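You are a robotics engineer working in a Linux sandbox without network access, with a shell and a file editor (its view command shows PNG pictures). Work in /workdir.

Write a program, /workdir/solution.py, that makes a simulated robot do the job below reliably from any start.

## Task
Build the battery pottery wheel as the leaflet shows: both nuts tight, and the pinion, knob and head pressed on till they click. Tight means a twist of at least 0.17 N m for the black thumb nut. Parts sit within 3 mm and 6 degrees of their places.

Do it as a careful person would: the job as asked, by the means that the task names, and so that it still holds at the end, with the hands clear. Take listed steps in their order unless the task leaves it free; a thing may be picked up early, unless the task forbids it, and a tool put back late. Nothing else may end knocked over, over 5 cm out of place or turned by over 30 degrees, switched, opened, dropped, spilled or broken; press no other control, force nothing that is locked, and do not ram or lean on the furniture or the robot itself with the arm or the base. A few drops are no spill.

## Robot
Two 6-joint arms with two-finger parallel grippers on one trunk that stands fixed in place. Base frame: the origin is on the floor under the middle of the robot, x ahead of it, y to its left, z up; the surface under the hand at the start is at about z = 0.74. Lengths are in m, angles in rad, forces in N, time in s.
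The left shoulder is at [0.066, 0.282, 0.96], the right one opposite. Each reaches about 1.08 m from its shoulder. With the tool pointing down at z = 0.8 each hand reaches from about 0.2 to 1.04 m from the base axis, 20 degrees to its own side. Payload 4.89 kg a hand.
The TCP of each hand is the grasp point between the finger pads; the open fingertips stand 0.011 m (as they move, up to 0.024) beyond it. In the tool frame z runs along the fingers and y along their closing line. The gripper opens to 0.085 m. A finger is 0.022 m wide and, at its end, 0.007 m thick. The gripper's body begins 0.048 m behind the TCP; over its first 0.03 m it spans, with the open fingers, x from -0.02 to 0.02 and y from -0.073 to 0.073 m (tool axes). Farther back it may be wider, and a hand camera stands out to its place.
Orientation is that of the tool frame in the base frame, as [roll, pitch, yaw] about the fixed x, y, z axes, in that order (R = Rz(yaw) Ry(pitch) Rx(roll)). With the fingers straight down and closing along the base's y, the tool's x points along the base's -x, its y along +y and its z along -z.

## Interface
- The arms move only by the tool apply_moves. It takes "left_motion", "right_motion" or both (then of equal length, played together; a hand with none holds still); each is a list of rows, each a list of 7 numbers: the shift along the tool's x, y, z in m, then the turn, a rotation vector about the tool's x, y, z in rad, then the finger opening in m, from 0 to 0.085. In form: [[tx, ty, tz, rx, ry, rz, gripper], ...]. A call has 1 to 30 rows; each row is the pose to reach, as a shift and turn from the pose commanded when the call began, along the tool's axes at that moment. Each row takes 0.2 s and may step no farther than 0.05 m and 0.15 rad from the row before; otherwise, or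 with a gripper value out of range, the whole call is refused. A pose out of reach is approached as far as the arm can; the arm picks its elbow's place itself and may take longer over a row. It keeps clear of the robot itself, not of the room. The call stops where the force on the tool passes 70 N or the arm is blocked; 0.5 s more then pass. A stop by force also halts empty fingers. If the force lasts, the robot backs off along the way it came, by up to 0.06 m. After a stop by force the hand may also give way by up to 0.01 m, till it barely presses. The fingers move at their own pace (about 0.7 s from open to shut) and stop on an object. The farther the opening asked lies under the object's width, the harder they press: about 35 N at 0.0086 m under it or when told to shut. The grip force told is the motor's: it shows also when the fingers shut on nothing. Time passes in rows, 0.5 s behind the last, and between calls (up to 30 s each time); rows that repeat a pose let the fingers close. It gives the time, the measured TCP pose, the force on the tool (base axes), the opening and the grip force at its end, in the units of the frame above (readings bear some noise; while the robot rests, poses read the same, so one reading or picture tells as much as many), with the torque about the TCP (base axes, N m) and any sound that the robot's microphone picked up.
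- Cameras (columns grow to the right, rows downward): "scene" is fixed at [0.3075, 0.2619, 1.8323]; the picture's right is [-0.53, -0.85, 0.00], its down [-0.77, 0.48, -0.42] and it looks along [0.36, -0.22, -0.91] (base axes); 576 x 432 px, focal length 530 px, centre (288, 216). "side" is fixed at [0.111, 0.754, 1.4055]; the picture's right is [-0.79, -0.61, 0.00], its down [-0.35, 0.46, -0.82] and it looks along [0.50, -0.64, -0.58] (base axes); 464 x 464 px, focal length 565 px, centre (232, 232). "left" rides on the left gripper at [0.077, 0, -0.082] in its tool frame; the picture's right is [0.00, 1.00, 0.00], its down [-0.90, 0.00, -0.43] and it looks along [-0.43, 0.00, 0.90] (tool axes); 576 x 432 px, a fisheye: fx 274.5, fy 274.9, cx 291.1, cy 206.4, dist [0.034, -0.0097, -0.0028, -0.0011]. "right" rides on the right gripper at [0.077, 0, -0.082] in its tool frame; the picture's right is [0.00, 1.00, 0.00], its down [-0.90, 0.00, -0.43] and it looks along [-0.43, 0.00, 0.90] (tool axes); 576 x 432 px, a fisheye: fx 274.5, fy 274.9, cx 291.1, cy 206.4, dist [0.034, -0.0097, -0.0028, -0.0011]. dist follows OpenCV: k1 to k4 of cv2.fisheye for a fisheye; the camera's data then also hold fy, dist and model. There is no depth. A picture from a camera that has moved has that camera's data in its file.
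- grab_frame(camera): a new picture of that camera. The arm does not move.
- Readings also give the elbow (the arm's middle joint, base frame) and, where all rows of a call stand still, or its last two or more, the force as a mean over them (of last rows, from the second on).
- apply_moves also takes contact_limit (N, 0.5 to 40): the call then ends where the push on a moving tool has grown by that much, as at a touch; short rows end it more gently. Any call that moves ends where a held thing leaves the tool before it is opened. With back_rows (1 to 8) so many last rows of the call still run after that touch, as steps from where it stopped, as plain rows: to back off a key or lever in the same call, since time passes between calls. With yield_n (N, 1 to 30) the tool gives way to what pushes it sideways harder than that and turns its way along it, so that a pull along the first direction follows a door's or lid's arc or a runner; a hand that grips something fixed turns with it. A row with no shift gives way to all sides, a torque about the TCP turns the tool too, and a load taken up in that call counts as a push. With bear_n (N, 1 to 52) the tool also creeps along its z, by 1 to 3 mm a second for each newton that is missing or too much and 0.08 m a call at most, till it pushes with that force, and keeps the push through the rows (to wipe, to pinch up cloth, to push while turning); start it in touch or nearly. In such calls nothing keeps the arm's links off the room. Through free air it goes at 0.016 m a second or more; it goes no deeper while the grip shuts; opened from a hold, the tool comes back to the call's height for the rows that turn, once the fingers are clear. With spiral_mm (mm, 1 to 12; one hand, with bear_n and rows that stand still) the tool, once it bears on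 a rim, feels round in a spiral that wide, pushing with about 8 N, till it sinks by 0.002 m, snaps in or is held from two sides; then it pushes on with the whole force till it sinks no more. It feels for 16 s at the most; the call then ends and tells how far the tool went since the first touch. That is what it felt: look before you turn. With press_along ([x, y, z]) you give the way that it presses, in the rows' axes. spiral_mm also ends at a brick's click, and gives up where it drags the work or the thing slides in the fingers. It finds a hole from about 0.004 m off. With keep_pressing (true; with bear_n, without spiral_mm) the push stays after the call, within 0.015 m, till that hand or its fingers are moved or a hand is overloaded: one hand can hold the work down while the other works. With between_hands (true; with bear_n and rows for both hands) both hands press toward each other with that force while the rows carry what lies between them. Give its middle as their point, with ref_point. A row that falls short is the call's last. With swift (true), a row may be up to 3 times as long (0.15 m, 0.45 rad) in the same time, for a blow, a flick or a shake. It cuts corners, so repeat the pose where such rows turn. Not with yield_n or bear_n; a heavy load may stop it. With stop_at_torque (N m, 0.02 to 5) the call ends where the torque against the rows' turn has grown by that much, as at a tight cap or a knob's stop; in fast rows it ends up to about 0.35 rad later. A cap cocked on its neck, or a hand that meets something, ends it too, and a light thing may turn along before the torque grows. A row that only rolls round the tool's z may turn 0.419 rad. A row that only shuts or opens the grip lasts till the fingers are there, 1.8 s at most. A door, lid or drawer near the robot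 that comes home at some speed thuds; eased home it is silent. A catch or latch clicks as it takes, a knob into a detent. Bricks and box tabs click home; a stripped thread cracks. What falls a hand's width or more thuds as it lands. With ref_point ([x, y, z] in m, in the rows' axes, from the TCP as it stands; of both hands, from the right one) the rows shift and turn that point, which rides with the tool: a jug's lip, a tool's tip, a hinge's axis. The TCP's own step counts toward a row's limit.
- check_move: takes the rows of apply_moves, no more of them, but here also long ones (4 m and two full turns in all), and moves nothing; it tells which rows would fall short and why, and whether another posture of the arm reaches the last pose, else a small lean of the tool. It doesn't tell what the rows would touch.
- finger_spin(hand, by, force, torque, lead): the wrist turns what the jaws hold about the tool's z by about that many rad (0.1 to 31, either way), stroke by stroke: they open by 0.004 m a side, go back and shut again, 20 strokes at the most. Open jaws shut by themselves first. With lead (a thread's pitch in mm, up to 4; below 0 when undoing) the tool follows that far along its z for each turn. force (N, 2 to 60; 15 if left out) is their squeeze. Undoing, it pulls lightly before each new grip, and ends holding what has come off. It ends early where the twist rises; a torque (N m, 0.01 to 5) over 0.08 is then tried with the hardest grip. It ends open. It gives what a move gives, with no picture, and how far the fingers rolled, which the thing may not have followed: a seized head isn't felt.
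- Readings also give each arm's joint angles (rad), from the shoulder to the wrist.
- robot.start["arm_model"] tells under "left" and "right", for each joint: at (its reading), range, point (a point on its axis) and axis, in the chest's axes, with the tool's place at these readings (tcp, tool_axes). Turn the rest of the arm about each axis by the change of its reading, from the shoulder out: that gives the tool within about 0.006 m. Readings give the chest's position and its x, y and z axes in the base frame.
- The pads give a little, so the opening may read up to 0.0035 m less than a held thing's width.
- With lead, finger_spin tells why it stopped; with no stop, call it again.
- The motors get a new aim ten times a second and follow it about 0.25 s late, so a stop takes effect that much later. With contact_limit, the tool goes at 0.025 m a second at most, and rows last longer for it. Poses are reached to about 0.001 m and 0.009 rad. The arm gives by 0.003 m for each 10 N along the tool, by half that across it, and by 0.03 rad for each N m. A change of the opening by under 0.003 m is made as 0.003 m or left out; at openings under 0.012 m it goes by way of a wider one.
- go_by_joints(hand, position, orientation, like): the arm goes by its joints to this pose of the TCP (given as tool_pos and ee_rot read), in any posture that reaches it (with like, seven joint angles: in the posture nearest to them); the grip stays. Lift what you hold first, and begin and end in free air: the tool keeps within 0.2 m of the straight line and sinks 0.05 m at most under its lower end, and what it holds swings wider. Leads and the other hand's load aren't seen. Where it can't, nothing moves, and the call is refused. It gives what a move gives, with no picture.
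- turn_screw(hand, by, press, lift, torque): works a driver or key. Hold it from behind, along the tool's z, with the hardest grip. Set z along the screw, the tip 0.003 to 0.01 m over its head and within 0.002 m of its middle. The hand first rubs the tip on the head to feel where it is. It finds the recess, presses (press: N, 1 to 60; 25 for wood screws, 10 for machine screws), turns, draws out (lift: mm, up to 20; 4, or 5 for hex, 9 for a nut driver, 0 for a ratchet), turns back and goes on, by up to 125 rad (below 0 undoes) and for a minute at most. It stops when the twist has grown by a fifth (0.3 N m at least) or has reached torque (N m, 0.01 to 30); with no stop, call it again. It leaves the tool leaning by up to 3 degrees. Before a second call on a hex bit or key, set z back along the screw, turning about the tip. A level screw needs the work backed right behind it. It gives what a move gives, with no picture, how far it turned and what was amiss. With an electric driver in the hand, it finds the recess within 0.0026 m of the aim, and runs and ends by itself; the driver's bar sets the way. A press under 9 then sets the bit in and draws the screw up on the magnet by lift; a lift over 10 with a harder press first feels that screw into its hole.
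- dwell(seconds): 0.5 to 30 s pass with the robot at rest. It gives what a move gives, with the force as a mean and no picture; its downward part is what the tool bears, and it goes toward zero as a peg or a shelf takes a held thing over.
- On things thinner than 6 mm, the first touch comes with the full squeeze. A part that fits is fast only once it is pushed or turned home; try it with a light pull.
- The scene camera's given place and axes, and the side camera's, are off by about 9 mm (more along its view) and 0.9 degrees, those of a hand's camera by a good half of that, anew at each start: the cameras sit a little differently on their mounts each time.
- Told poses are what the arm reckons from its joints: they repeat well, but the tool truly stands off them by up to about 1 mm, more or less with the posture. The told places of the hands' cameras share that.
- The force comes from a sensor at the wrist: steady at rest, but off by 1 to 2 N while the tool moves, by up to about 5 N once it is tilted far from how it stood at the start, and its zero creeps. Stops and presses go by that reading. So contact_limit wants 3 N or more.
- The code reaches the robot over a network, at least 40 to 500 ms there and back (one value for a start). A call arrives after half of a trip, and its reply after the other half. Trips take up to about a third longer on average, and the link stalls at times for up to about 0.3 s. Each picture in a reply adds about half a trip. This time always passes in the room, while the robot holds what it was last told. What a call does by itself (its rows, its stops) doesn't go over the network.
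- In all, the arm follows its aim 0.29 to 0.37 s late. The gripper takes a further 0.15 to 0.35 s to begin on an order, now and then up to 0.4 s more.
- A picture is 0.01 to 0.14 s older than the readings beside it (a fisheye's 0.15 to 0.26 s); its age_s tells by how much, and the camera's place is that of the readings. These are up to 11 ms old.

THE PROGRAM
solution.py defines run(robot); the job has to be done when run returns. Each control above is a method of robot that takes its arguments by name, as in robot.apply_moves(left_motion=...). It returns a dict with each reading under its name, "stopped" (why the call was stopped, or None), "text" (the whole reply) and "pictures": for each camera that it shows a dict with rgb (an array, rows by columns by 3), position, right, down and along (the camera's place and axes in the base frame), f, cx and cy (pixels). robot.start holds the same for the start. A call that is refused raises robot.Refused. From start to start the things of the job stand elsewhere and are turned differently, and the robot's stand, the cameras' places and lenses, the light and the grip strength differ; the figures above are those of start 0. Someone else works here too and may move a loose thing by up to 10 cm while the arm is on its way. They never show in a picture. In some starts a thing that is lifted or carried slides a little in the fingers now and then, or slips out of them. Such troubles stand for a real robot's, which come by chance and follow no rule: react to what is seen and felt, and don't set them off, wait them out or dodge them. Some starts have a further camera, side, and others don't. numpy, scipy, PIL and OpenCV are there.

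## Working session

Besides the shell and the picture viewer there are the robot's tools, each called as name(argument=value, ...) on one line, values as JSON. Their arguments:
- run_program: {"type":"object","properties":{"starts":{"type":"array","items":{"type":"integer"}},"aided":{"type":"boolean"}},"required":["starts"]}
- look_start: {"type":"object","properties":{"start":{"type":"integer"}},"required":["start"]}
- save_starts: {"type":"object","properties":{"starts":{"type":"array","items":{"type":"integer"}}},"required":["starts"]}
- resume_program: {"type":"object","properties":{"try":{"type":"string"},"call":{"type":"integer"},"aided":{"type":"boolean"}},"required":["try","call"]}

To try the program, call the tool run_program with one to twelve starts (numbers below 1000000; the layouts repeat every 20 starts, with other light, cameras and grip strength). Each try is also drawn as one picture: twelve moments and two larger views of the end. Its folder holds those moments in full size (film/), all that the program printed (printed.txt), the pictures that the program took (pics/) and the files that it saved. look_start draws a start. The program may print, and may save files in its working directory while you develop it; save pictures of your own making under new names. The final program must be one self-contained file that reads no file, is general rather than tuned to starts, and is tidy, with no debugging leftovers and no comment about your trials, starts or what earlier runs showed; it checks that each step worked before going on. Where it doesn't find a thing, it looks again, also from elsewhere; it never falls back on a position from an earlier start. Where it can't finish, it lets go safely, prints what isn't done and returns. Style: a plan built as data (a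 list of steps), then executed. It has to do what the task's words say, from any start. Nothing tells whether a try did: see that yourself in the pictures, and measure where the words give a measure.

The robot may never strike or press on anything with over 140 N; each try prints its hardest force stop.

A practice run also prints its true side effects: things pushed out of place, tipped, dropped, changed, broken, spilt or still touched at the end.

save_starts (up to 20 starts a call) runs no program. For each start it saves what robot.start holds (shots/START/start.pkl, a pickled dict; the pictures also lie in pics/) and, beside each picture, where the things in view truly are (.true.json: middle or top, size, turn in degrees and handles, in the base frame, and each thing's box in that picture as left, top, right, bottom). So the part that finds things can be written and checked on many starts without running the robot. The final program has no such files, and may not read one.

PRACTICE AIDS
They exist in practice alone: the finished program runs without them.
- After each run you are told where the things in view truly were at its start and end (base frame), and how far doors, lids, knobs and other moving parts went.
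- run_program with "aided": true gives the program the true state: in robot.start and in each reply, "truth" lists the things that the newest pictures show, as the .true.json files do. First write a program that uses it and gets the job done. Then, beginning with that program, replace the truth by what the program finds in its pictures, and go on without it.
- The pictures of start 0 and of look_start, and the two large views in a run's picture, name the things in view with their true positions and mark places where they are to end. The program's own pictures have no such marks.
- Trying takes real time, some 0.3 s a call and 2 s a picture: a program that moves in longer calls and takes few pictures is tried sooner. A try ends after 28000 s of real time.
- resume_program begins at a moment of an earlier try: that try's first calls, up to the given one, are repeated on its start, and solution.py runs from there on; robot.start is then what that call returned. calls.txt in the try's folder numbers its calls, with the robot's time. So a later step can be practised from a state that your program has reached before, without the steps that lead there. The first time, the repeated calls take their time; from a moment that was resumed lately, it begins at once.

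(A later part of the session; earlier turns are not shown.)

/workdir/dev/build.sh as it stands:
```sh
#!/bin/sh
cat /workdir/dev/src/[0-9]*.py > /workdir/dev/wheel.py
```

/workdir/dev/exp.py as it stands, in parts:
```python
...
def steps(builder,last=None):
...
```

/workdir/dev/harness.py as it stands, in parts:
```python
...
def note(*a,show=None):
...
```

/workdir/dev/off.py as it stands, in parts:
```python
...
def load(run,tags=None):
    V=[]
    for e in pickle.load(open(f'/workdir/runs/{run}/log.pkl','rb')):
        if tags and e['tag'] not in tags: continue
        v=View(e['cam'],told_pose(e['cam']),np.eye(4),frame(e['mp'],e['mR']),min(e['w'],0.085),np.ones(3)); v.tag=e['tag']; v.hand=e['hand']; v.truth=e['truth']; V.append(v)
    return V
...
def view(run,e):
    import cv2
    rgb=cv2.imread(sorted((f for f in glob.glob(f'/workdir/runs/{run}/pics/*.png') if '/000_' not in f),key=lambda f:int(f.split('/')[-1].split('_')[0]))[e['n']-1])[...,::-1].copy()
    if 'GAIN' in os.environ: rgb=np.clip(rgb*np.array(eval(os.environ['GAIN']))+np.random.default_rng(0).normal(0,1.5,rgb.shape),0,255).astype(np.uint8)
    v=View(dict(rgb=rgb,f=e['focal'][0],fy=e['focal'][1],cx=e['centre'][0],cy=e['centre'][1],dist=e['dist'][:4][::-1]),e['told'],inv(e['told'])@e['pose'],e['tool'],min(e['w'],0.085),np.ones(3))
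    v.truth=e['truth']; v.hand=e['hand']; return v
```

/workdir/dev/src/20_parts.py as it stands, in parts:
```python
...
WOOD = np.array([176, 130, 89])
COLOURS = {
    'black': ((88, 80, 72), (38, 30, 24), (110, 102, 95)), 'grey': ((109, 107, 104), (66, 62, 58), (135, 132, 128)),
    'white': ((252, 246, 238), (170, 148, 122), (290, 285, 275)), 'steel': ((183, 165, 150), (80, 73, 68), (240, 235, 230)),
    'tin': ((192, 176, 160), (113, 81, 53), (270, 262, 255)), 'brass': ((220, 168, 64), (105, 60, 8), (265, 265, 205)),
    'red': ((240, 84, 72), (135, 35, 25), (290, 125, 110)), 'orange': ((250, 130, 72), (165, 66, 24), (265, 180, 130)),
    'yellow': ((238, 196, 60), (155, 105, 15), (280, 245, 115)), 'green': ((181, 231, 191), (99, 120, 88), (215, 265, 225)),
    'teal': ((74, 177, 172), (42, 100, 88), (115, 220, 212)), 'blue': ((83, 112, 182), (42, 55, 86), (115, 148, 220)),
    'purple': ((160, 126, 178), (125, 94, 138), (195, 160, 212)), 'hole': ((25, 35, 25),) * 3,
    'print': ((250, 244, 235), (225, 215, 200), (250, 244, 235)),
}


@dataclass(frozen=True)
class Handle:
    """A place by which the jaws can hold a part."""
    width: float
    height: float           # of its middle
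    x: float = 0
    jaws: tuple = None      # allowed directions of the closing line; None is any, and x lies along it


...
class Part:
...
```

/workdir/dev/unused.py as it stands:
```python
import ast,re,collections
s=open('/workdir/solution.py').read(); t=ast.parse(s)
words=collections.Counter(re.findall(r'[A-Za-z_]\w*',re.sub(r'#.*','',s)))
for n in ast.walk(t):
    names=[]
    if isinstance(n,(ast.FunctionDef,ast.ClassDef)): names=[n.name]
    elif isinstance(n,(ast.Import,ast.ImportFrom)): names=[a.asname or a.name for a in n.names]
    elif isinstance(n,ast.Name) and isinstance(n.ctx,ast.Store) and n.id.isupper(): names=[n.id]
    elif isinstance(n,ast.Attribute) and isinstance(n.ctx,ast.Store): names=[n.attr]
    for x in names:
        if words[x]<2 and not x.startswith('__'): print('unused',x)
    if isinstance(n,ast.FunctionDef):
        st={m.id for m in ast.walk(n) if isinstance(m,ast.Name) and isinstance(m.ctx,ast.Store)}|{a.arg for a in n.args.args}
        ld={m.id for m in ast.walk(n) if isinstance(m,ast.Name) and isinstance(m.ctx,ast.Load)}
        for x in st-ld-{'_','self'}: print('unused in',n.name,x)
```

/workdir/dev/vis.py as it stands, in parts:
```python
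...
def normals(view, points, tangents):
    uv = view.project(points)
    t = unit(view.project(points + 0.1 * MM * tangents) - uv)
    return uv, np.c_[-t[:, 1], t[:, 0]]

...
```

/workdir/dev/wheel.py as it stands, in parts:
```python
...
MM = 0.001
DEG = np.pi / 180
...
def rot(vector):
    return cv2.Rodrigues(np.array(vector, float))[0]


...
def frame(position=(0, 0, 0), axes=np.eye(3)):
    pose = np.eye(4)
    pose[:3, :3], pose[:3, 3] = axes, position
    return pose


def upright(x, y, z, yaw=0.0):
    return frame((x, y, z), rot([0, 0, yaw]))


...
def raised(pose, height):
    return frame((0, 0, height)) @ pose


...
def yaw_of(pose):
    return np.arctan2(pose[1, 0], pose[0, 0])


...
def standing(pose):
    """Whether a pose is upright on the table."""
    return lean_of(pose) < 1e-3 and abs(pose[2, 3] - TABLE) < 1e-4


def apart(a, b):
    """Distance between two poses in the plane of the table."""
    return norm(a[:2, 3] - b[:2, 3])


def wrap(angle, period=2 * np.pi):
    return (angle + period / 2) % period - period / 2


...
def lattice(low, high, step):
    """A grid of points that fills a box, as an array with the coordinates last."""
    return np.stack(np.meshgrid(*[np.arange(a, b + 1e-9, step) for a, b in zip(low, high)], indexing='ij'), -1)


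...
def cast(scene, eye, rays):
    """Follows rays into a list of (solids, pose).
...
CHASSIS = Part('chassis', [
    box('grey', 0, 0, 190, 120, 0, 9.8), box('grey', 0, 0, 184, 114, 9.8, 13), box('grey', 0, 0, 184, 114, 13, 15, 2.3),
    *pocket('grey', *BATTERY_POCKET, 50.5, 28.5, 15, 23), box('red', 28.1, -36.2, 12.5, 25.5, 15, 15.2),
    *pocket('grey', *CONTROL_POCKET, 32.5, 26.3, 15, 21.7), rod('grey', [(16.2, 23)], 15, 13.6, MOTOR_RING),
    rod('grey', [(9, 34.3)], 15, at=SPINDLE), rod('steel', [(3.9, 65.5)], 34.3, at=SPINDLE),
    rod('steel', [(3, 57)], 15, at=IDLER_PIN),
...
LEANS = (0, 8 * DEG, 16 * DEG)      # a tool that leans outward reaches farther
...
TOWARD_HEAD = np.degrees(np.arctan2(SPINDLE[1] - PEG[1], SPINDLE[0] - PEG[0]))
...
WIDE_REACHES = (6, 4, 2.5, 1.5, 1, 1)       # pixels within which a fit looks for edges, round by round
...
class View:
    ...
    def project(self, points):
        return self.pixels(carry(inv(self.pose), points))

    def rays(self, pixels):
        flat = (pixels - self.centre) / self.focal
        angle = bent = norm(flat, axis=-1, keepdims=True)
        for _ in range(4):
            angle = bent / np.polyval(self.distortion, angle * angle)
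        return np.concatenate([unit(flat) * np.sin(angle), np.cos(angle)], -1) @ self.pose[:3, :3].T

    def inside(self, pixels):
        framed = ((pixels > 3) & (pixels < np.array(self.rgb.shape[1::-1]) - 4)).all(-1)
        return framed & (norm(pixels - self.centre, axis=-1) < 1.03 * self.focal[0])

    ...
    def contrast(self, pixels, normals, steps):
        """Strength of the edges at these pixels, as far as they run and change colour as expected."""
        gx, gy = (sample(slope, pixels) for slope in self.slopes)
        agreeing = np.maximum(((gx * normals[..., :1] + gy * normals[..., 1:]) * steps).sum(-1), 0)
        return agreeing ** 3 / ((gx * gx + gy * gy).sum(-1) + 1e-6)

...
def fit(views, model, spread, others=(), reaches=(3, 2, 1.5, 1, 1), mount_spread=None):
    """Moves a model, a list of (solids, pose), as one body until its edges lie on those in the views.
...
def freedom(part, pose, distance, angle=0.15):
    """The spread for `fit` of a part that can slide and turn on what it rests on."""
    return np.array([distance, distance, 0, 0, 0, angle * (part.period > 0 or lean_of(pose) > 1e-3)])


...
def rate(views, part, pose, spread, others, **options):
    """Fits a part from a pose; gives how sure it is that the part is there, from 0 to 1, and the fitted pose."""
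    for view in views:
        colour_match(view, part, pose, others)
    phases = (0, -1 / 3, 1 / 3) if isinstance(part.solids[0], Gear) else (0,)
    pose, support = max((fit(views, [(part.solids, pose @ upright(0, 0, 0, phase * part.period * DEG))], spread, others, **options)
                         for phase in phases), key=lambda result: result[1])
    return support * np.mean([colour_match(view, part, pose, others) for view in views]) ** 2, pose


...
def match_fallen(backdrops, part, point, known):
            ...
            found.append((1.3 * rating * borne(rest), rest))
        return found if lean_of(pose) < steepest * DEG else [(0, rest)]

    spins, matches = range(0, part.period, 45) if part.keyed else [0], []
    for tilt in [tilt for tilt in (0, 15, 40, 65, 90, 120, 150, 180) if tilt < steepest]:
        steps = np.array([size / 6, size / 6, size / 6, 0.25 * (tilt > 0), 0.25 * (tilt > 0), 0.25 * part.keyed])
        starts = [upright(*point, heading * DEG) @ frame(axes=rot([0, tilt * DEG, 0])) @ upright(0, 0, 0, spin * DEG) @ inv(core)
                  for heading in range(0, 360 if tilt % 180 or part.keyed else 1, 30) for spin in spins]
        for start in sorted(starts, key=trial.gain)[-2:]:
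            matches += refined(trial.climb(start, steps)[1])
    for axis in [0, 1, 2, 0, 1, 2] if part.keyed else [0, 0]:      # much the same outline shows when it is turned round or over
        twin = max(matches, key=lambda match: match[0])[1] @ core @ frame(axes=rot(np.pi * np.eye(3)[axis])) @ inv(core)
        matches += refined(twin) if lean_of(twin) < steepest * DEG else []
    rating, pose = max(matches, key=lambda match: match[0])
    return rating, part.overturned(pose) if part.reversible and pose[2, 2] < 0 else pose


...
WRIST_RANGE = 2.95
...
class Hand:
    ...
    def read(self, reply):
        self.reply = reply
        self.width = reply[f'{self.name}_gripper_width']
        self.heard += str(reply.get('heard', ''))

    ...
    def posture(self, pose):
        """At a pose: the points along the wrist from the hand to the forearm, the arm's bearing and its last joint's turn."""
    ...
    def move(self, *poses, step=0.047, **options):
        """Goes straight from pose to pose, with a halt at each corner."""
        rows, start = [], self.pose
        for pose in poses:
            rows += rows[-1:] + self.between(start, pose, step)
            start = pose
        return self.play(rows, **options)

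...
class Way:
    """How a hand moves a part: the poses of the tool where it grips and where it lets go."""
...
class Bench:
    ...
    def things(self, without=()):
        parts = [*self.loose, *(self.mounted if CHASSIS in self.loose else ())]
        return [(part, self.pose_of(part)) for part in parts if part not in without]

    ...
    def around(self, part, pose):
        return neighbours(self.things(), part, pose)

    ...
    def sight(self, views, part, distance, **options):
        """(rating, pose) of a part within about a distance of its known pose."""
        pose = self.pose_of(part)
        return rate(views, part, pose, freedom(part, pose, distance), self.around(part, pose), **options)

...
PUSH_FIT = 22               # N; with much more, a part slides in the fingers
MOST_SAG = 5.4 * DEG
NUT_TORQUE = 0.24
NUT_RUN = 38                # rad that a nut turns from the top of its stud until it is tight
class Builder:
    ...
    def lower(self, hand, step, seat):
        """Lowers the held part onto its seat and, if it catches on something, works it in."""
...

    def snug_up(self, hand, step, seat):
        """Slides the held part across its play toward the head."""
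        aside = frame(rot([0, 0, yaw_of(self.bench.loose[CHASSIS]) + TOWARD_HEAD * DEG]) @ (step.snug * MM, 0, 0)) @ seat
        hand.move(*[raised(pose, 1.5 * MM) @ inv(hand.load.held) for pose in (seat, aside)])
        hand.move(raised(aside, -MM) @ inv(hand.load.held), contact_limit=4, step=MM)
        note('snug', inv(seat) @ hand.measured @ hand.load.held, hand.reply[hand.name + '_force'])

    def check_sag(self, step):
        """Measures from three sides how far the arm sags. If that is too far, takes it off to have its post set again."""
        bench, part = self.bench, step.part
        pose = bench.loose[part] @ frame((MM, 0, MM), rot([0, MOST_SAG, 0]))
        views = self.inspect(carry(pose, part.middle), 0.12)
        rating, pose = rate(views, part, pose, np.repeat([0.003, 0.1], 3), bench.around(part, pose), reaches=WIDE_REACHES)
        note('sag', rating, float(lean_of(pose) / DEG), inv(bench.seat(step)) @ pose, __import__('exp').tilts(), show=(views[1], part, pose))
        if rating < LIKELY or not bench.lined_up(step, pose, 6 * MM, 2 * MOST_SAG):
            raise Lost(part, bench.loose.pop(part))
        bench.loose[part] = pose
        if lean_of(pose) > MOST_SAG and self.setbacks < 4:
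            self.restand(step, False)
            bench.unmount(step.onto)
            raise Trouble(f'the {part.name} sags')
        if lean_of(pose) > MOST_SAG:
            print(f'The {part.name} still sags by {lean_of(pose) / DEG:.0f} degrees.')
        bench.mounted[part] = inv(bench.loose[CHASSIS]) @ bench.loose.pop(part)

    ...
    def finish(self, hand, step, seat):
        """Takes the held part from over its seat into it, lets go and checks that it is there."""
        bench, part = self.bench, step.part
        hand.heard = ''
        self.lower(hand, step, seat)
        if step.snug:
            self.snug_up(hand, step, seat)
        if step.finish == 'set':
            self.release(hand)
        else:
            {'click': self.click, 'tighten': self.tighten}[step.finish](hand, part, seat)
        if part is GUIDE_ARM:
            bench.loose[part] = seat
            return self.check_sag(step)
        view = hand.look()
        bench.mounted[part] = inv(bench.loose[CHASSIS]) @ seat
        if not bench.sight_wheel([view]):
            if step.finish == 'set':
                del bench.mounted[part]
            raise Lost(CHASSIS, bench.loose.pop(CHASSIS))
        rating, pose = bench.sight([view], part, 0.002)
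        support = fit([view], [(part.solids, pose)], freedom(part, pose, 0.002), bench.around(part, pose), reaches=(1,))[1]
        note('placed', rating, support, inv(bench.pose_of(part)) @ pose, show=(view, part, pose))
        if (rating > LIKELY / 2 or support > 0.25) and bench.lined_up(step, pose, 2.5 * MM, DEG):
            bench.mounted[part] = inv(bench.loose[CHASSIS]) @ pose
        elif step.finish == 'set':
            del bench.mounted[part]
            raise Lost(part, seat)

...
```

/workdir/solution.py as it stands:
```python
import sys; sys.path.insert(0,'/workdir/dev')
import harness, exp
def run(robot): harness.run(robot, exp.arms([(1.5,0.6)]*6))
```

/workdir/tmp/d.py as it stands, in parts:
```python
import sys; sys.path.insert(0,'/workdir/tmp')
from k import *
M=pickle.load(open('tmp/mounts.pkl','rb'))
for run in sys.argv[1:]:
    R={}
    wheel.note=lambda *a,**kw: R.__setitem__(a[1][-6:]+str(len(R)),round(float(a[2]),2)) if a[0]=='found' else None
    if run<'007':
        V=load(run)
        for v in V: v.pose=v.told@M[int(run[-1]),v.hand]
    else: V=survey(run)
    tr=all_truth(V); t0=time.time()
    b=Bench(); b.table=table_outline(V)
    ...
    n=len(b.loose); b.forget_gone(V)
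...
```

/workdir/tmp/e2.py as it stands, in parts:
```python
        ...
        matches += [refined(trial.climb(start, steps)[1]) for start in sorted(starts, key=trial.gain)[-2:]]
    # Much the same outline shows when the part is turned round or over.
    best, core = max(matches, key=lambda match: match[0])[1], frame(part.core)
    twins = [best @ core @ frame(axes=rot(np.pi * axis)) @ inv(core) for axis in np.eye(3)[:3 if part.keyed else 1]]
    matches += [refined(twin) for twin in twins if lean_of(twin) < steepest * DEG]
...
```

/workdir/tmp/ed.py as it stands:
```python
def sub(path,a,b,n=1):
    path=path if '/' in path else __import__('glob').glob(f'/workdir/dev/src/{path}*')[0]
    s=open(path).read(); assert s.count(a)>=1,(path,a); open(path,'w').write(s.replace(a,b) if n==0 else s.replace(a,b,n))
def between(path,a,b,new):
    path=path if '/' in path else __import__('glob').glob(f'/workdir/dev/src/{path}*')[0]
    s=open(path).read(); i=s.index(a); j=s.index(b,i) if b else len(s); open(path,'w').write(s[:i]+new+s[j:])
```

View /workdir/tmp/a.png

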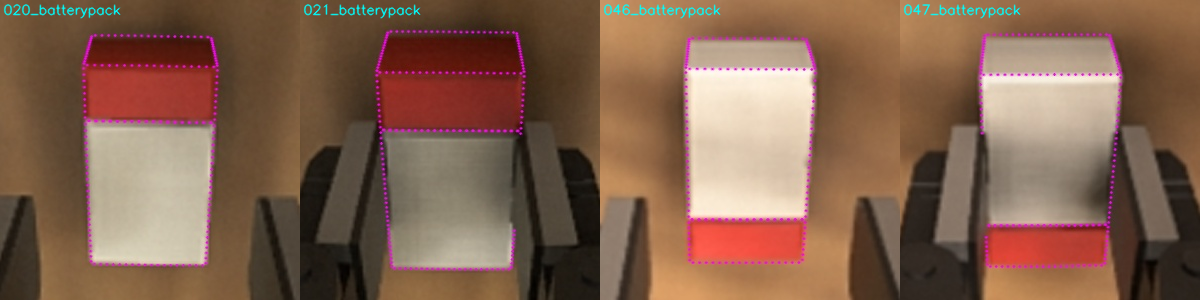

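run_program(starts=[41,28], aided=true)

```text
start 41: the program ran to its end; ended at 2855 s after 867 calls; force stops 0; side effects: none; picture: runs/022_start41/film.png
truly, at the start (base frame, m): wheel chassis middle [0.74, 0.15, 0.776], turned -90.0 degrees; battery pack middle [0.614, 0.419, 0.749], turned -106.0 degrees; blue speed control middle [0.763, 0.336, 0.77], turned 162.0 degrees; motor middle [0.678, 0.345, 0.758], turned -60.0 degrees; black spacer sleeve middle [0.674, 0.007, 0.754], turned -136.0 degrees; brass thrust bearing middle [0.612, 0.161, 0.744], turned -2.0 degrees; yellow idler gear middle [0.655, -0.076, 0.748], turned -29.0 degrees; spindle gear middle [0.78, -0.313, 0.763], turned 21.0 degrees; green wheel cover middle [0.967, 0.499, 0.775], turned -176.0 degrees; purple slip pan middle [0.947, -0.186, 0.753], turned -9.0 degrees; teal guide post middle [0.572, 0.3, 0.771], turned 89.0 degrees; teal guide arm middle [0.852, -0.091, 0.747], turned -112.0 degrees; red pinion middle [0.899, 0.129, 0.748], turned 91.0 degrees; black thumb nut middle [0.728, -0.063, 0.746], turned -162.0 degrees; black thumb nut middle [0.627, 0.04, 0.746], turned -53.0 degrees; white speed knob middle [0.748, 0.282, 0.748], turned -84.0 degrees
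truly, at the end (base frame, m): wheel chassis middle [0.74, 0.15, 0.776], turned -90.0 degrees; battery pack middle [0.614, 0.419, 0.749], turned -106.0 degrees; blue speed control middle [0.763, 0.336, 0.77], turned 162.0 degrees; motor middle [0.678, 0.345, 0.758], turned -60.0 degrees; black spacer sleeve middle [0.674, 0.007, 0.754], turned -136.0 degrees; brass thrust bearing middle [0.612, 0.161, 0.744], turned -2.0 degrees; yellow idler gear middle [0.655, -0.076, 0.748], turned -29.0 degrees; spindle gear middle [0.78, -0.313, 0.763], turned 21.0 degrees; green wheel cover middle [0.741, 0.15, 0.786], turned -90.0 degrees; purple slip pan middle [0.947, -0.186, 0.753], turned -9.0 degrees; teal guide post middle [0.774, 0.114, 0.836], turned 84.0 degrees; teal guide arm middle [0.764, 0.135, 0.857], turned 116.0 degrees; red pinion middle [0.899, 0.129, 0.748], turned 91.0 degrees; black thumb nut middle [0.695, 0.23, 0.811], turned -149.0 degrees; black thumb nut middle [0.785, 0.07, 0.811], turned -80.0 degrees; white speed knob middle [0.748, 0.282, 0.748], turned -84.0 degrees
1.5 0.6 [('post', 1, 836), (' arm', 5, 857)] [('post', 1, 836), (' arm', 5, 857)] 2
1.5 0.6 [('post', 0, 836), (' arm', 4, 857)] [('post', 0, 836), (' arm', 4, 857)] 1
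1.5 0.6 [('post', 1, 836), (' arm', 5, 857)] [('post', 1, 836), (' arm', 5, 857)] 3
1.5 0.6 [('post', 0, 836), (' arm', 4, 857)] [('post', 0, 836), (' arm', 4, 857)] 0
1.5 0.6 [('post', 0, 836), (' arm', 4, 857)] [('post', 0, 836), (' arm', 4, 857)] 3
1.5 0.6 [('post', 0, 836), (' arm', 4, 857)] [('post', 0, 836), (' arm', 4, 857)] 0
sim 2854.5 real 3610 cpu 728 pics 245

start 28: the program ran to its end; ended at 1454 s after 491 calls; force stops 0; side effects: none; picture: runs/022_start28/film.png
truly, at the start (base frame, m): wheel chassis middle [0.613, 0.04, 0.776], turned 93.0 degrees; battery pack middle [0.567, 0.236, 0.749], turned -93.0 degrees; blue speed control middle [0.515, 0.287, 0.77], turned -137.0 degrees; motor middle [0.48, -0.057, 0.758], turned -121.0 degrees; black spacer sleeve middle [0.642, -0.208, 0.754], turned -125.0 degrees; brass thrust bearing middle [0.456, -0.303, 0.744], turned 166.0 degrees; yellow idler gear middle [0.486, 0.114, 0.748], turned 98.0 degrees; spindle gear middle [0.661, -0.14, 0.763], turned -92.0 degrees; green wheel cover middle [0.742, 0.314, 0.775], turned 166.0 degrees; purple slip pan middle [0.671, -0.448, 0.753], turned -137.0 degrees; teal guide post middle [0.726, -0.19, 0.771], turned 73.0 degrees; teal guide arm middle [0.542, -0.156, 0.747], turned 165.0 degrees; red pinion middle [0.474, -0.001, 0.748], turned 0.0 degrees; black thumb nut middle [0.594, -0.25, 0.746], turned 13.0 degrees; black thumb nut middle [0.676, -0.292, 0.746], turned -175.0 degrees; white speed knob middle [0.755, 0.131, 0.748], turned 27.0 degrees
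truly, at the end (base frame, m): wheel chassis middle [0.612, 0.039, 0.776], turned 92.0 degrees; battery pack middle [0.567, 0.236, 0.749], turned -93.0 degrees; blue speed control middle [0.515, 0.287, 0.77], turned -137.0 degrees; motor middle [0.48, -0.057, 0.758], turned -121.0 degrees; black spacer sleeve middle [0.642, -0.208, 0.754], turned -125.0 degrees; brass thrust bearing middle [0.456, -0.303, 0.744], turned 166.0 degrees; yellow idler gear middle [0.486, 0.114, 0.748], turned 98.0 degrees; spindle gear middle [0.661, -0.14, 0.763], turned -92.0 degrees; green wheel cover middle [0.612, 0.039, 0.786], turned 92.0 degrees; purple slip pan middle [0.671, -0.448, 0.753], turned -137.0 degrees; teal guide post middle [0.577, 0.074, 0.836], turned 90.0 degrees; teal guide arm middle [0.588, 0.053, 0.857], turned -62.0 degrees; red pinion middle [0.474, -0.001, 0.748], turned 0.0 degrees; black thumb nut middle [0.564, 0.118, 0.811], turned 33.0 degrees; black thumb nut middle [0.66, -0.039, 0.811], turned -172.0 degrees; white speed knob middle [0.755, 0.131, 0.748], turned 27.0 degrees
1.5 0.6 [('post', 0, 836), (' arm', 4, 857)] [('post', 0, 836), (' arm', 4, 857)] 1
1.5 0.6 [('post', 0, 836), (' arm', 4, 857)] [('post', 0, 836), (' arm', 4, 857)] 0
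1.5 0.6 [('post', 0, 836), (' arm', 4, 857)] [('post', 0, 836), (' arm', 4, 857)] 0
1.5 0.6 [('post', 0, 836), (' arm', 4, 857)] [('post', 0, 836), (' arm', 4, 857)] 0
1.5 0.6 [('post', 0, 836), (' arm', 4, 857)] [('post', 0, 836), (' arm', 4, 857)] 0
1.5 0.6 [('post', 0, 836), (' arm', 4, 857)] [('post', 0, 836), (' arm', 4, 857)] 0
sim 1453.5 real 1968 cpu 371 pics 140
```

```bash
cd /workdir; for s in 41 28; do echo == $s; grep -E "sag|TROUBLE|snug" runs/022_start$s/notes.txt | sed 's/\[ */[/g; s/  */ /g; s/\. / /g' | grep -v "^[^ ]* [^ ]* [^ ]* snug .*XX" | cut -c1-135 | tail -36; done
```

```text
== 41
[239 1090s p76] TROUBLE the guide arm is not where it should be
[278 1221s p88] snug [0.4 -0 0.3 2.8 1.4 3 ] [0.7, -0.5, 0.2]
[287 1238s p91] sag 0.33 3.31 [-0.7 -0.5 0.3 -9.9 56.9 0.8] [('post', 0, 836), (' arm', 4, 857)]
[323 1406s p100] snug [-0.4 0.7 0.2 -5.3 -5.3 -1.1] [0.4, -4.0, 1.6]
[340 1440s p105] snug [0.2 -0.1 0.5 -1.9 -5.1 1.1] [0.1, -0.3, -0.1]
[349 1457s p108] sag 0.41 6.40 [1.4 -0.9 1.2 -14.2 110.9 3.1] [('post', 3, 836), (' arm', 7, 856)]
[359 1484s p110] TROUBLE the guide arm sags
[385 1567s p116] snug [-0.6 0.6 0.7 -7.8 7.3 0.4] [-0.6, -3.4, 2.0]
[402 1601s p121] snug [0.1 -0.2 0.8 -5 -0.3 4 ] [0.6, -0.4, -0.5]
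[411 1618s p124] sag 0.40 6.31 [1 -0.9 1.3 -16 109 0.1] [('post', 2, 836), (' arm', 6, 856)]
[421 1646s p126] TROUBLE the guide arm sags
[447 1729s p132] snug [-0.3 0.9 0.4 0.2 4.3 -0.6] [-1.1, -3.5, 1.2]
[464 1762s p137] snug [0.6 -0.4 0.5 0.1 3.5 0.6] [-0.1, -0.4, 2.8]
[473 1779s p140] sag 0.37 6.38 [1.3 -0.6 1.3 -15.7 110.2 -8.4] [('post', 2, 836), (' arm', 6, 856)]
[483 1807s p142] TROUBLE the guide arm sags
[509 1891s p148] snug [-0.4 1 0.6 0.4 -0.5 -0.5] [0.0, -1.0, -0.9]
[526 1923s p153] snug [0.6 0 0.4 -0.7 1.4 -0 ] [0.3, -0.1, -0.7]
[535 1940s p156] sag 0.36 4.68 [-0.3 -0.4 1 -10.7 81.1 -3.8] [('post', 1, 836), (' arm', 5, 857)]
[568 2046s p164] snug [-0.2 0.5 0.5 1.9 1.6 -0.7] [-0.2, -0.2, 2.4]
[585 2078s p169] snug [0.2 0 0.2 3.8 -0.8 2.9] [0.2, -0.1, 1.8]
[594 2095s p172] sag 0.33 4.13 [-0.7 -0.4 0.5 -18.2 69.7 -4.3] [('post', 0, 836), (' arm', 4, 857)]
[628 2203s p180] snug [0 0.4 0.7 -7.7 -4.2 -1.4] [0.0, -1.2, 1.6]
[645 2236s p185] snug [0.2 0.2 0.4 0.2 1.5 2.8] [0.4, 0.4, -1.1]
[654 2253s p188] sag 0.35 5.74 [0.5 0 1.2 -29 96 -2.3] [('post', 1, 836), (' arm', 6, 857)]
[664 2281s p190] TROUBLE the guide arm sags
[690 2365s p196] snug [-0.2 0.9 0.3 -5.9 1.9 0.7] [0.5, -2.3, 0.3]
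[696 2374s p198] TROUBLE the guide arm is not where it should be
[735 2514s p210] snug [0.5 0.3 0.7 -1.2 0.4 1.2] [0.2, 0.7, -1.3]
[744 2531s p213] sag 0.35 5.66 [0.6 -0 0.7 -15.3 97.6 1.4] [('post', 2, 836), (' arm', 5, 857)]
[754 2559s p215] TROUBLE the guide arm sags
[780 2642s p221] snug [-0.6 0.7 0.5 -0 -4 -0.3] [-0.3, -1.9, 1.6]
[797 2675s p226] snug [0.9 -0.3 0.6 0.9 -2.5 3 ] [0.2, 0.8, -1.5]
[806 2692s p229] sag 0.32 3.58 [-0.2 -0.5 0.5 -21.3 58.8 0.5] [('post', 0, 836), (' arm', 4, 857)]
[839 2798s p237] snug [-0.3 0.6 0.6 -1.1 0.5 -0.4] [0.3, -0.1, -1.3]
[856 2831s p242] snug [1 0.4 0.7 2.8 -2.5 1.1] [0.1, 1.0, -1.4]
[865 2848s p245] sag 0.33 3.50 [-0.2 -0.1 0.5 -7 60.6 8.7] [('post', 0, 836), (' arm', 4, 857)]
== 28
[97 529s p34] snug [-0.2 -1.1 0.2 1.6 2.4 0.3] [-3.5, -0.3, 3.3]
[115 556s p39] snug [0.9 -0 0.5 -3.2 -0.2 2.1] [0.2, -0.2, 1.4]
[125 573s p42] sag 0.47 6.18 [0.8 0.3 1 28 104.2 6.8] [('post', 2, 836), (' arm', 6, 857)]
[136 599s p44] TROUBLE the guide arm sags
[162 667s p50] snug [-0.2 -0.3 0.6 -0.4 4.1 0.3] [-1.9, 1.0, 0.4]
[179 691s p55] snug [0.4 0.1 0.2 -0.9 2.8 -2.4] [0.2, -0.1, 1.3]
[188 704s p58] sag 0.52 3.69 [0 -0.4 0.6 2.1 64.4 2.5] [('post', 0, 836), (' arm', 4, 857)]
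[224 852s p67] snug [-0.2 -0.2 0.6 -0.9 4.8 0.2] [-2.8, 1.9, 1.9]
[241 877s p72] snug [0.1 0.2 0.1 1.6 -0.5 1.6] [0.7, 0.6, 2.5]
[250 890s p75] sag 0.50 3.69 [-0.2 -0.2 0.3 -4 64.3 -11.8] [('post', 0, 836), (' arm', 4, 857)]
[286 1040s p84] snug [-0.3 -0.4 0.5 -0.4 3.4 -1.2] [-0.1, 1.2, -0.8]
[303 1063s p89] snug [0.2 0.2 0.8 -1.4 0.6 2.7] [-0.4, 0.7, 2.9]
[312 1076s p92] sag 0.48 3.70 [-0 -0.4 0.5 -5.8 64.3 8 ] [('post', 0, 836), (' arm', 4, 857)]
[345 1163s p100] snug [-0 0 0.6 9 -3.9 1 ] [-0.5, 0.8, -0.5]
[362 1187s p105] snug [0.1 -0.4 0.3 2.2 4.3 5.4] [0.9, -0.4, -0.2]
[371 1200s p108] sag 0.48 3.31 [-0 -0.4 0.8 -9 57.1 -8.9] [('post', 0, 836), (' arm', 4, 857)]
[404 1288s p116] snug [0 -0.4 0.6 -0.5 1.6 1 ] [-2.0, 2.0, 0.9]
[421 1312s p121] snug [0.1 0.2 0.2 -4.4 -3.1 -3.2] [-0.2, -0.9, -0.3]
[430 1325s p124] sag 0.48 3.45 [0.1 -0.1 0.2 -16.7 57.8 -9.2] [('post', 0, 836), (' arm', 4, 857)]
[463 1412s p132] snug [0.2 -0 0.5 4.5 0 0.4] [0.8, 0.5, -0.8]
[480 1435s p137] snug [0.6 -0.3 0.2 0.3 -3.2 -1.3] [1.1, 0.5, 1.5]
[489 1448s p140] sag 0.49 3.72 [0.2 -0.3 1.1 -0.2 65 -5 ] [('post', 0, 836), (' arm', 4, 857)]
```

```bash
cd /workdir
cat > tmp/e1.py <<'E'
import sys; sys.path.insert(0,'tmp')
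from ed import *
between('70',"    def snug_up(","    def check_sag(",'''    def snug_up(self, hand, step, seat, idle):
        """Slides the held part across its play toward the head, then eases off to the force that was felt in free air."""
        shift = rot([0, 0, yaw_of(self.bench.loose[CHASSIS]) + TOWARD_HEAD * DEG]) @ (step.snug * MM, 0, 0)
        afloat = raised(seat, 1.5 * MM) @ inv(hand.load.held)
        hand.move(afloat, frame(shift) @ afloat)
        note('pushed', hand.force - idle)
        shift[:2] += SIDEWAYS_GIVE * (hand.force - idle)[:2]
        hand.move(frame(shift) @ afloat, frame(shift) @ raised(afloat, -2.5 * MM), contact_limit=4, step=MM)
        note('snug', inv(seat) @ hand.measured @ hand.load.held, hand.force - idle)

''')
sub('70',"        hand.heard = ''\n        self.lower(","        hand.heard, idle = '', hand.force\n        self.lower(")
sub('70',"self.snug_up(hand, step, seat)","self.snug_up(hand, step, seat, idle)")
sub('70',"MOST_SAG = 5.4 * DEG\n","SIDEWAYS_GIVE = 0.2 * MM    # of a held part, for each N\nMOST_SAG = 5.4 * DEG        # of the guide arm\n")
sub('50',"""        self.width = reply[f'{self.name}_gripper_width']
""","""        self.width, self.force = reply[f'{self.name}_gripper_width'], np.array(reply[f'{self.name}_force'])
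""")
E
python tmp/e1.py; sh dev/build.sh; cat dev/tidy.py; cd dev/src; awk 'length>120 && !/^ *note\(/ {print FILENAME":"FNR": "$0}' *
```

```text
import re,subprocess
subprocess.run(['sh','/workdir/dev/build.sh'])
s=open('/workdir/dev/wheel.py').read()
s=re.sub(r'(?m)^ *note\(.*\n','',s)
assert 'note(' not in s
compile(s,'solution.py','exec')
open('/workdir/solution.py','w').write(s)
print(len(s.split('\n')),'lines; long:',[(i+1,len(l)) for i,l in enumerate(s.split('\n')) if len(l)>125])
10_geometry.py:161:         nearer = (t > 0) & (t < best) & (np.hypot(x, y) < np.interp(abs(wrap(np.arctan2(y, x), self.pitch)), *self.flank))
10_geometry.py:242:     points += [gear.rim * (1, 1, z / Gear.LEVEL) for gear in solids if isinstance(gear, Gear) for z in (0, Gear.THICKNESS)]
20_parts.py:7:     'white': ((252, 246, 238), (170, 148, 122), (290, 285, 275)), 'steel': ((183, 165, 150), (80, 73, 68), (240, 235, 230)),
20_parts.py:10:     'yellow': ((238, 196, 60), (155, 105, 15), (280, 245, 115)), 'green': ((181, 231, 191), (99, 120, 88), (215, 265, 225)),
20_parts.py:83: BEARING = Part('thrust bearing', [rod('brass', [(12, 9)], bore=4.7)], [Handle(24, 5.5)], tips=2, reversible=True, rights=50)
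20_parts.py:88: SPINDLE_GEAR = Part('spindle gear', [Gear('white', 24, 21.4, 25.9), rod('white', [(8, 37.8), (4.9, 47)], 8), socket(4.2)],
20_parts.py:99:     Lathe('purple', [(18.6, 0), (43, 0), (50, 27), (46.8, 27), (40.6, 3), (21.7, 3), (21.7, 13), (18.6, 13), (18.6, 0)]),
30_vision.py:139:         strength = self.contrast(pixels[:, None] + offsets[:, None] * normals[:, None], normals[:, None], steps[:, None])
40_finding.py:55:         self.open &= view.inside(pixels) & (cast(view.screens, view.eye, rays.reshape(-1, 3))[1].reshape(self.open.shape) < 0)
40_finding.py:64:     """Of the allowed points of a lattice, those on which the views agree that something of the part's colour is there."""
40_finding.py:89:             pixels = view.project(point) + lattice((-radius, -radius), (radius, radius), max(1, radius / 22)).reshape(-1, 2)
40_finding.py:124:     """The share of what stands out from the background in a silhouette, or like the part round it, that the part explains.
40_finding.py:162:     pose, support = max((fit(views, [(part.solids, pose @ upright(0, 0, 0, phase * part.period * DEG))], spread, others, **options)
40_finding.py:172:     return [(thing.solids, at) for thing, at in known if thing is not part and apart(at, pose) < thing.radius + part.radius + 0.05]
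40_finding.py:244:         starts = [upright(*point, heading * DEG) @ frame(axes=rot([0, tilt * DEG, 0])) @ upright(0, 0, 0, spin * DEG) @ inv(core)
40_finding.py:248:     for axis in [0, 1, 2, 0, 1, 2] if part.keyed else [0, 0]:      # much the same outline shows when it is turned round or over
50_hand.py:99:         """At a pose: the points along the wrist from the hand to the forearm, the arm's bearing and its last joint's turn."""
50_hand.py:112:         spare_twist = WRIST_RANGE - abs(self.posture(pose)[2]) - 0.6 * (1 + pose[2, 2])     # to lean, the wrist needs more
50_hand.py:147:             rows = [[*map(float, (*step[:3, 3], *turn_of(step), self.opening))] for step in inv(start) @ np.array(batch)]
60_planning.py:54:     """The best way for a hand to move an upright part by its first handle, given how far it must rise from the target."""
60_planning.py:115:     """Some (width, hold) by which a part that lies on the table with this direction up can be brought nearer to upright."""
60_planning.py:127:     """A way to put a part, by one of the usable holds, on the first spot that has room and at which its pose `suits`."""
60_planning.py:136:                     choices.append((cost + extra + awkward + 0.06 / play, Way(0, hand, width, source @ hold, play=play), hold, stand))
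65_bench.py:95:         """Strikes out the loose things whose places these views show well, but without them; tells whether there were any."""
65_bench.py:131:                 grid = self.grid((*self.table.min(0), level), (*self.table.max(0), level), max(3 * MM, part.radius / 12))
70_builder.py:33:             return corners, corners[:1] + [pose for a, b in zip(corners, corners[1:]) for pose in hand.between(a, b, 0.015)]
70_builder.py:69:         hand = min(self.hands, key=lambda hand: norm(hand.shoulder - point) + 0.1 * (apart(hand.pose, hand.rest) < 0.02))
70_builder.py:81:                             reaches=(10, 8, 6, 4, 3, 2, 1.5, 1, 1), mount_spread=[0.005, 0.005, 0.01, 0.012, 0.012, 0.012])
70_builder.py:131:         """Looks all over the table and on the wheel, if need be from several places, until the wanted things are known."""
70_builder.py:152:         rating, pose = bench.sight([view], part, 0.005, reaches=WIDE_REACHES) if standing(known) else bench.sight([view], part, MM)
70_builder.py:192:         fits = [fit([view], [(part.solids, raised(pose, -slide * MM))], [0, 0, 0.003, 0, 0, 0], others) for slide in (0, 3, 6)]
70_builder.py:221:             pose = fit(views, [(step.onto.solids, pose)], freedom(step.onto, pose, 0.3 * MM, 0.005), bench.around(step.onto, pose))[0]
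70_builder.py:261:         """Slides the held part across its play toward the head, then eases off to the force that was felt in free air."""
70_builder.py:271:         """Measures from three sides how far the arm sags. If that is too far, takes it off to have its post set again."""
70_builder.py:275:         rating, pose = rate(views, part, pose, np.repeat([0.003, 0.1], 3), bench.around(part, pose), reaches=WIDE_REACHES)
70_builder.py:362:         support = fit([view], [(part.solids, pose)], freedom(part, pose, 0.002), bench.around(part, pose), reaches=(1,))[1]
70_builder.py:402:             way = cheapest(upright_way(hand, part, pose, pose, 0, lean, points) for part, pose in handles for lean in LEANS)
```

```bash
cd /workdir; cat > tmp/e1.py <<'E'
import sys; sys.path.insert(0,'tmp')
from ed import *
sub('10',"""        nearer = (t > 0) & (t < best) & (np.hypot(x, y) < np.interp(abs(wrap(np.arctan2(y, x), self.pitch)), *self.flank))
""","""        on_tooth = np.hypot(x, y) < np.interp(abs(wrap(np.arctan2(y, x), self.pitch)), *self.flank)
        nearer = (t > 0) & (t < best) & on_tooth
""")
sub('10',"""    points += [gear.rim * (1, 1, z / Gear.LEVEL) for gear in solids if isinstance(gear, Gear) for z in (0, Gear.THICKNESS)]
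""","""    points += [gear.rim * (1, 1, z / Gear.LEVEL)
               for gear in solids if isinstance(gear, Gear) for z in (0, Gear.THICKNESS)]
""")
between('20',"COLOURS = {","@dataclass(frozen",'''COLOURS = {
    'black': ((88, 80, 72), (38, 30, 24), (110, 102, 95)),
    'grey': ((109, 107, 104), (66, 62, 58), (135, 132, 128)),
    'white': ((252, 246, 238), (170, 148, 122), (290, 285, 275)),
    'steel': ((183, 165, 150), (80, 73, 68), (240, 235, 230)),
    'tin': ((192, 176, 160), (113, 81, 53), (270, 262, 255)),
    'brass': ((220, 168, 64), (105, 60, 8), (265, 265, 205)),
    'red': ((240, 84, 72), (135, 35, 25), (290, 125, 110)),
    'orange': ((250, 130, 72), (165, 66, 24), (265, 180, 130)),
    'yellow': ((238, 196, 60), (155, 105, 15), (280, 245, 115)),
    'green': ((181, 231, 191), (99, 120, 88), (215, 265, 225)),
    'teal': ((74, 177, 172), (42, 100, 88), (115, 220, 212)),
    'blue': ((83, 112, 182), (42, 55, 86), (115, 148, 220)),
    'purple': ((160, 126, 178), (125, 94, 138), (195, 160, 212)),
    'hole': ((25, 35, 25),) * 3,
    'print': ((250, 244, 235), (225, 215, 200), (250, 244, 235)),
}


''')
sub('20',"[Handle(24, 5.5)], tips=2, reversible=True, rights=50)","[Handle(24, 5.5)],\n               tips=2, reversible=True, rights=50)")
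sub('20',"""SPINDLE_GEAR = Part('spindle gear', [Gear(""","""SPINDLE_GEAR = Part('spindle gear',
                    [Gear(""")
sub('20',"(40.6, 3), (21.7, 3), (21.7, 13), (18.6, 13), (18.6, 0)]),","(40.6, 3),\n                     (21.7, 3), (21.7, 13), (18.6, 13), (18.6, 0)]),")
sub('30',"""        strength = self.contrast(pixels[:, None] + offsets[:, None] * normals[:, None], normals[:, None], steps[:, None])
""","""        probes = pixels[:, None] + offsets[:, None] * normals[:, None]
        strength = self.contrast(probes, normals[:, None], steps[:, None])
""")
sub('40',"""        self.open &= view.inside(pixels) & (cast(view.screens, view.eye, rays.reshape(-1, 3))[1].reshape(self.open.shape) < 0)
""","""        unscreened = cast(view.screens, view.eye, rays.reshape(-1, 3))[1] < 0
        self.open &= view.inside(pixels) & unscreened.reshape(self.open.shape)
""")
sub('40',"Of the allowed points of a lattice, those on which the views agree that something of the part's colour is there.","Of the allowed points of a lattice, those at which the views agree on something of the part's colour.")
sub('40',"""            pixels = view.project(point) + lattice((-radius, -radius), (radius, radius), max(1, radius / 22)).reshape(-1, 2)
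""","""            patch = lattice((-radius, -radius), (radius, radius), max(1, radius / 22))
            pixels = view.project(point) + patch.reshape(-1, 2)
""")
sub('40',"The share of what stands out from the background in a silhouette, or like the part round it, that the part explains.","The share that a part explains of what stands out from the background in and close round its silhouette.")
between('40',"    pose, support = max((fit(views, [(part.solids, pose @ upright(0, 0, 0, phase","    return support * np.mean","""    starts = [pose @ upright(0, 0, 0, phase * part.period * DEG) for phase in phases]
    pose, support = max((fit(views, [(part.solids, start)], spread, others, **options) for start in starts),
                        key=lambda result: result[1])
""")
sub('40',"for thing, at in known if thing is not part and apart(at, pose) <","for thing, at in known\n            if thing is not part and apart(at, pose) <")
between('40',"        starts = [upright(*point, heading * DEG) @ frame(axes=rot([0, tilt","        for start in sorted(starts, key=trial.gain)[-2:]","""        tilted = frame(axes=rot([0, tilt * DEG, 0]))
        starts = [upright(*point, heading * DEG) @ tilted @ upright(0, 0, 0, spin * DEG) @ inv(core)
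                  for heading in range(0, 360 if tilt % 180 or part.keyed else 1, 30) for spin in spins]
""")
sub('40',"    for axis in [0, 1, 2, 0, 1, 2] if part.keyed else [0, 0]:      # much the same outline shows when it is turned round or over\n","    # Much the same outline shows when the part is turned round or over.\n    for axis in [0, 1, 2, 0, 1, 2] if part.keyed else [0, 0]:\n")
sub('50',"At a pose: the points along the wrist from the hand to the forearm, the arm's bearing and its last joint's turn.","At a pose: the wrist's joints from the hand to the forearm, the arm's bearing and its last joint's turn.")
sub('50',"""        spare_twist = WRIST_RANGE - abs(self.posture(pose)[2]) - 0.6 * (1 + pose[2, 2])     # to lean, the wrist needs more
""","""        spare_twist = WRIST_RANGE - abs(self.posture(pose)[2]) - 0.6 * (1 + pose[2, 2])     # leaning takes some
""")
sub('50',"self.opening))] for step in inv(start) @ np.array(batch)]","self.opening))]\n                    for step in inv(start) @ np.array(batch)]")
sub('60',"The best way for a hand to move an upright part by its first handle, given how far it must rise from the target.","The best way for a hand to move an upright part by its first handle and to rise again from the target.")
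sub('60',"Some (width, hold) by which a part that lies on the table with this direction up can be brought nearer to upright.","Some (width, hold) by which a part that lies with this direction up can be brought nearer to upright.")
sub('60',"A way to put a part, by one of the usable holds, on the first spot that has room and at which its pose `suits`.","A way to put a part, by one of the usable holds, on the first spot that has room and where its pose `suits`.")
sub('60',"""                    choices.append((cost + extra + awkward + 0.06 / play, Way(0, hand, width, source @ hold, play=play), hold, stand))
""","""                    way = Way(0, hand, width, source @ hold, play=play)
                    choices.append((cost + extra + awkward + 0.06 / play, way, hold, stand))
""")
sub('65',"Strikes out the loose things whose places these views show well, but without them; tells whether there were any.","Strikes out the loose things whose places these views show to be empty; tells whether there were any.")
sub('65',"""                grid = self.grid((*self.table.min(0), level), (*self.table.max(0), level), max(3 * MM, part.radius / 12))
""","""                step = max(3 * MM, part.radius / 12)
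                grid = self.grid((*self.table.min(0), level), (*self.table.max(0), level), step)
""")
sub('70',"""            return corners, corners[:1] + [pose for a, b in zip(corners, corners[1:]) for pose in hand.between(a, b, 0.015)]
""","""            legs = [hand.between(a, b, 0.015) for a, b in zip(corners, corners[1:])]
            return corners, sum(legs, corners[:1])
""")
sub('70',"hand = min(self.hands, key=lambda hand: norm(hand.shoulder - point) + 0.1","hand = min(self.hands,\n                   key=lambda hand: norm(hand.shoulder - point) + 0.1")
sub('70',"mount_spread=[0.005, 0.005, 0.01, 0.012, 0.012, 0.012])","mount_spread=[0.005, 0.005, 0.01] + [0.012] * 3)")
sub('70',"Looks all over the table and on the wheel, if need be from several places, until the wanted things are known.","Looks all over the table and on the wheel, from several places if need be, for the wanted things.")
sub('70',"rating, pose = bench.sight([view], part, 0.005, reaches=WIDE_REACHES) if standing(known) else bench.sight([view], part, MM)","rating, pose = (bench.sight([view], part, 0.005, reaches=WIDE_REACHES) if standing(known)\n                        else bench.sight([view], part, MM))")
sub('70',"[0, 0, 0.003, 0, 0, 0], others) for slide in (0, 3, 6)]","[0, 0, 0.003, 0, 0, 0], others)\n                for slide in (0, 3, 6)]")
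sub('70',"""            pose = fit(views, [(step.onto.solids, pose)], freedom(step.onto, pose, 0.3 * MM, 0.005), bench.around(step.onto, pose))[0]
""","""            spread = freedom(step.onto, pose, 0.3 * MM, 0.005)
            pose = fit(views, [(step.onto.solids, pose)], spread, bench.around(step.onto, pose))[0]
""")
sub('70',"Slides the held part across its play toward the head, then eases off to the force that was felt in free air.","Slides the held part across its play toward the head, then eases off to the force felt in free air.")
sub('70',"Measures from three sides how far the arm sags. If that is too far, takes it off to have its post set again.","Measures from three sides how far the arm sags; if too far, takes it off to have its post set again.")
sub('70',"""        rating, pose = rate(views, part, pose, np.repeat([0.003, 0.1], 3), bench.around(part, pose), reaches=WIDE_REACHES)
""","""        spread = np.repeat([0.003, 0.1], 3)
        rating, pose = rate(views, part, pose, spread, bench.around(part, pose), reaches=WIDE_REACHES)
""")
sub('70',"""        support = fit([view], [(part.solids, pose)], freedom(part, pose, 0.002), bench.around(part, pose), reaches=(1,))[1]
""","""        others = bench.around(part, pose)
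        support = fit([view], [(part.solids, pose)], freedom(part, pose, 0.002), others, reaches=(1,))[1]
""")
sub('70',"lean, points) for part, pose in handles for lean in LEANS)","lean, points)\n                           for part, pose in handles for lean in LEANS)")
E
python tmp/e1.py; python dev/tidy.py; awk 'length>120 {print FNR": "$0}' solution.py; python dev/unused.py; python -m pyflakes solution.py 2>&1 | head; timeout 500 python tmp/d.py 015_start30 2>&1 | tail -8 | cut -c1-200; cp solution.py tmp/solution_023.py
```

```text
1902 lines; long: []
unused in curves eye
python3.13: No module named pyflakes
015_start30 18 18 [('pinion17', 0.28), ('eaflet1', 0.29), ('r gear16', 0.31)] worst ((1.4, 'guide arm'), (0.7, 'guide arm')) 37 [] []
```

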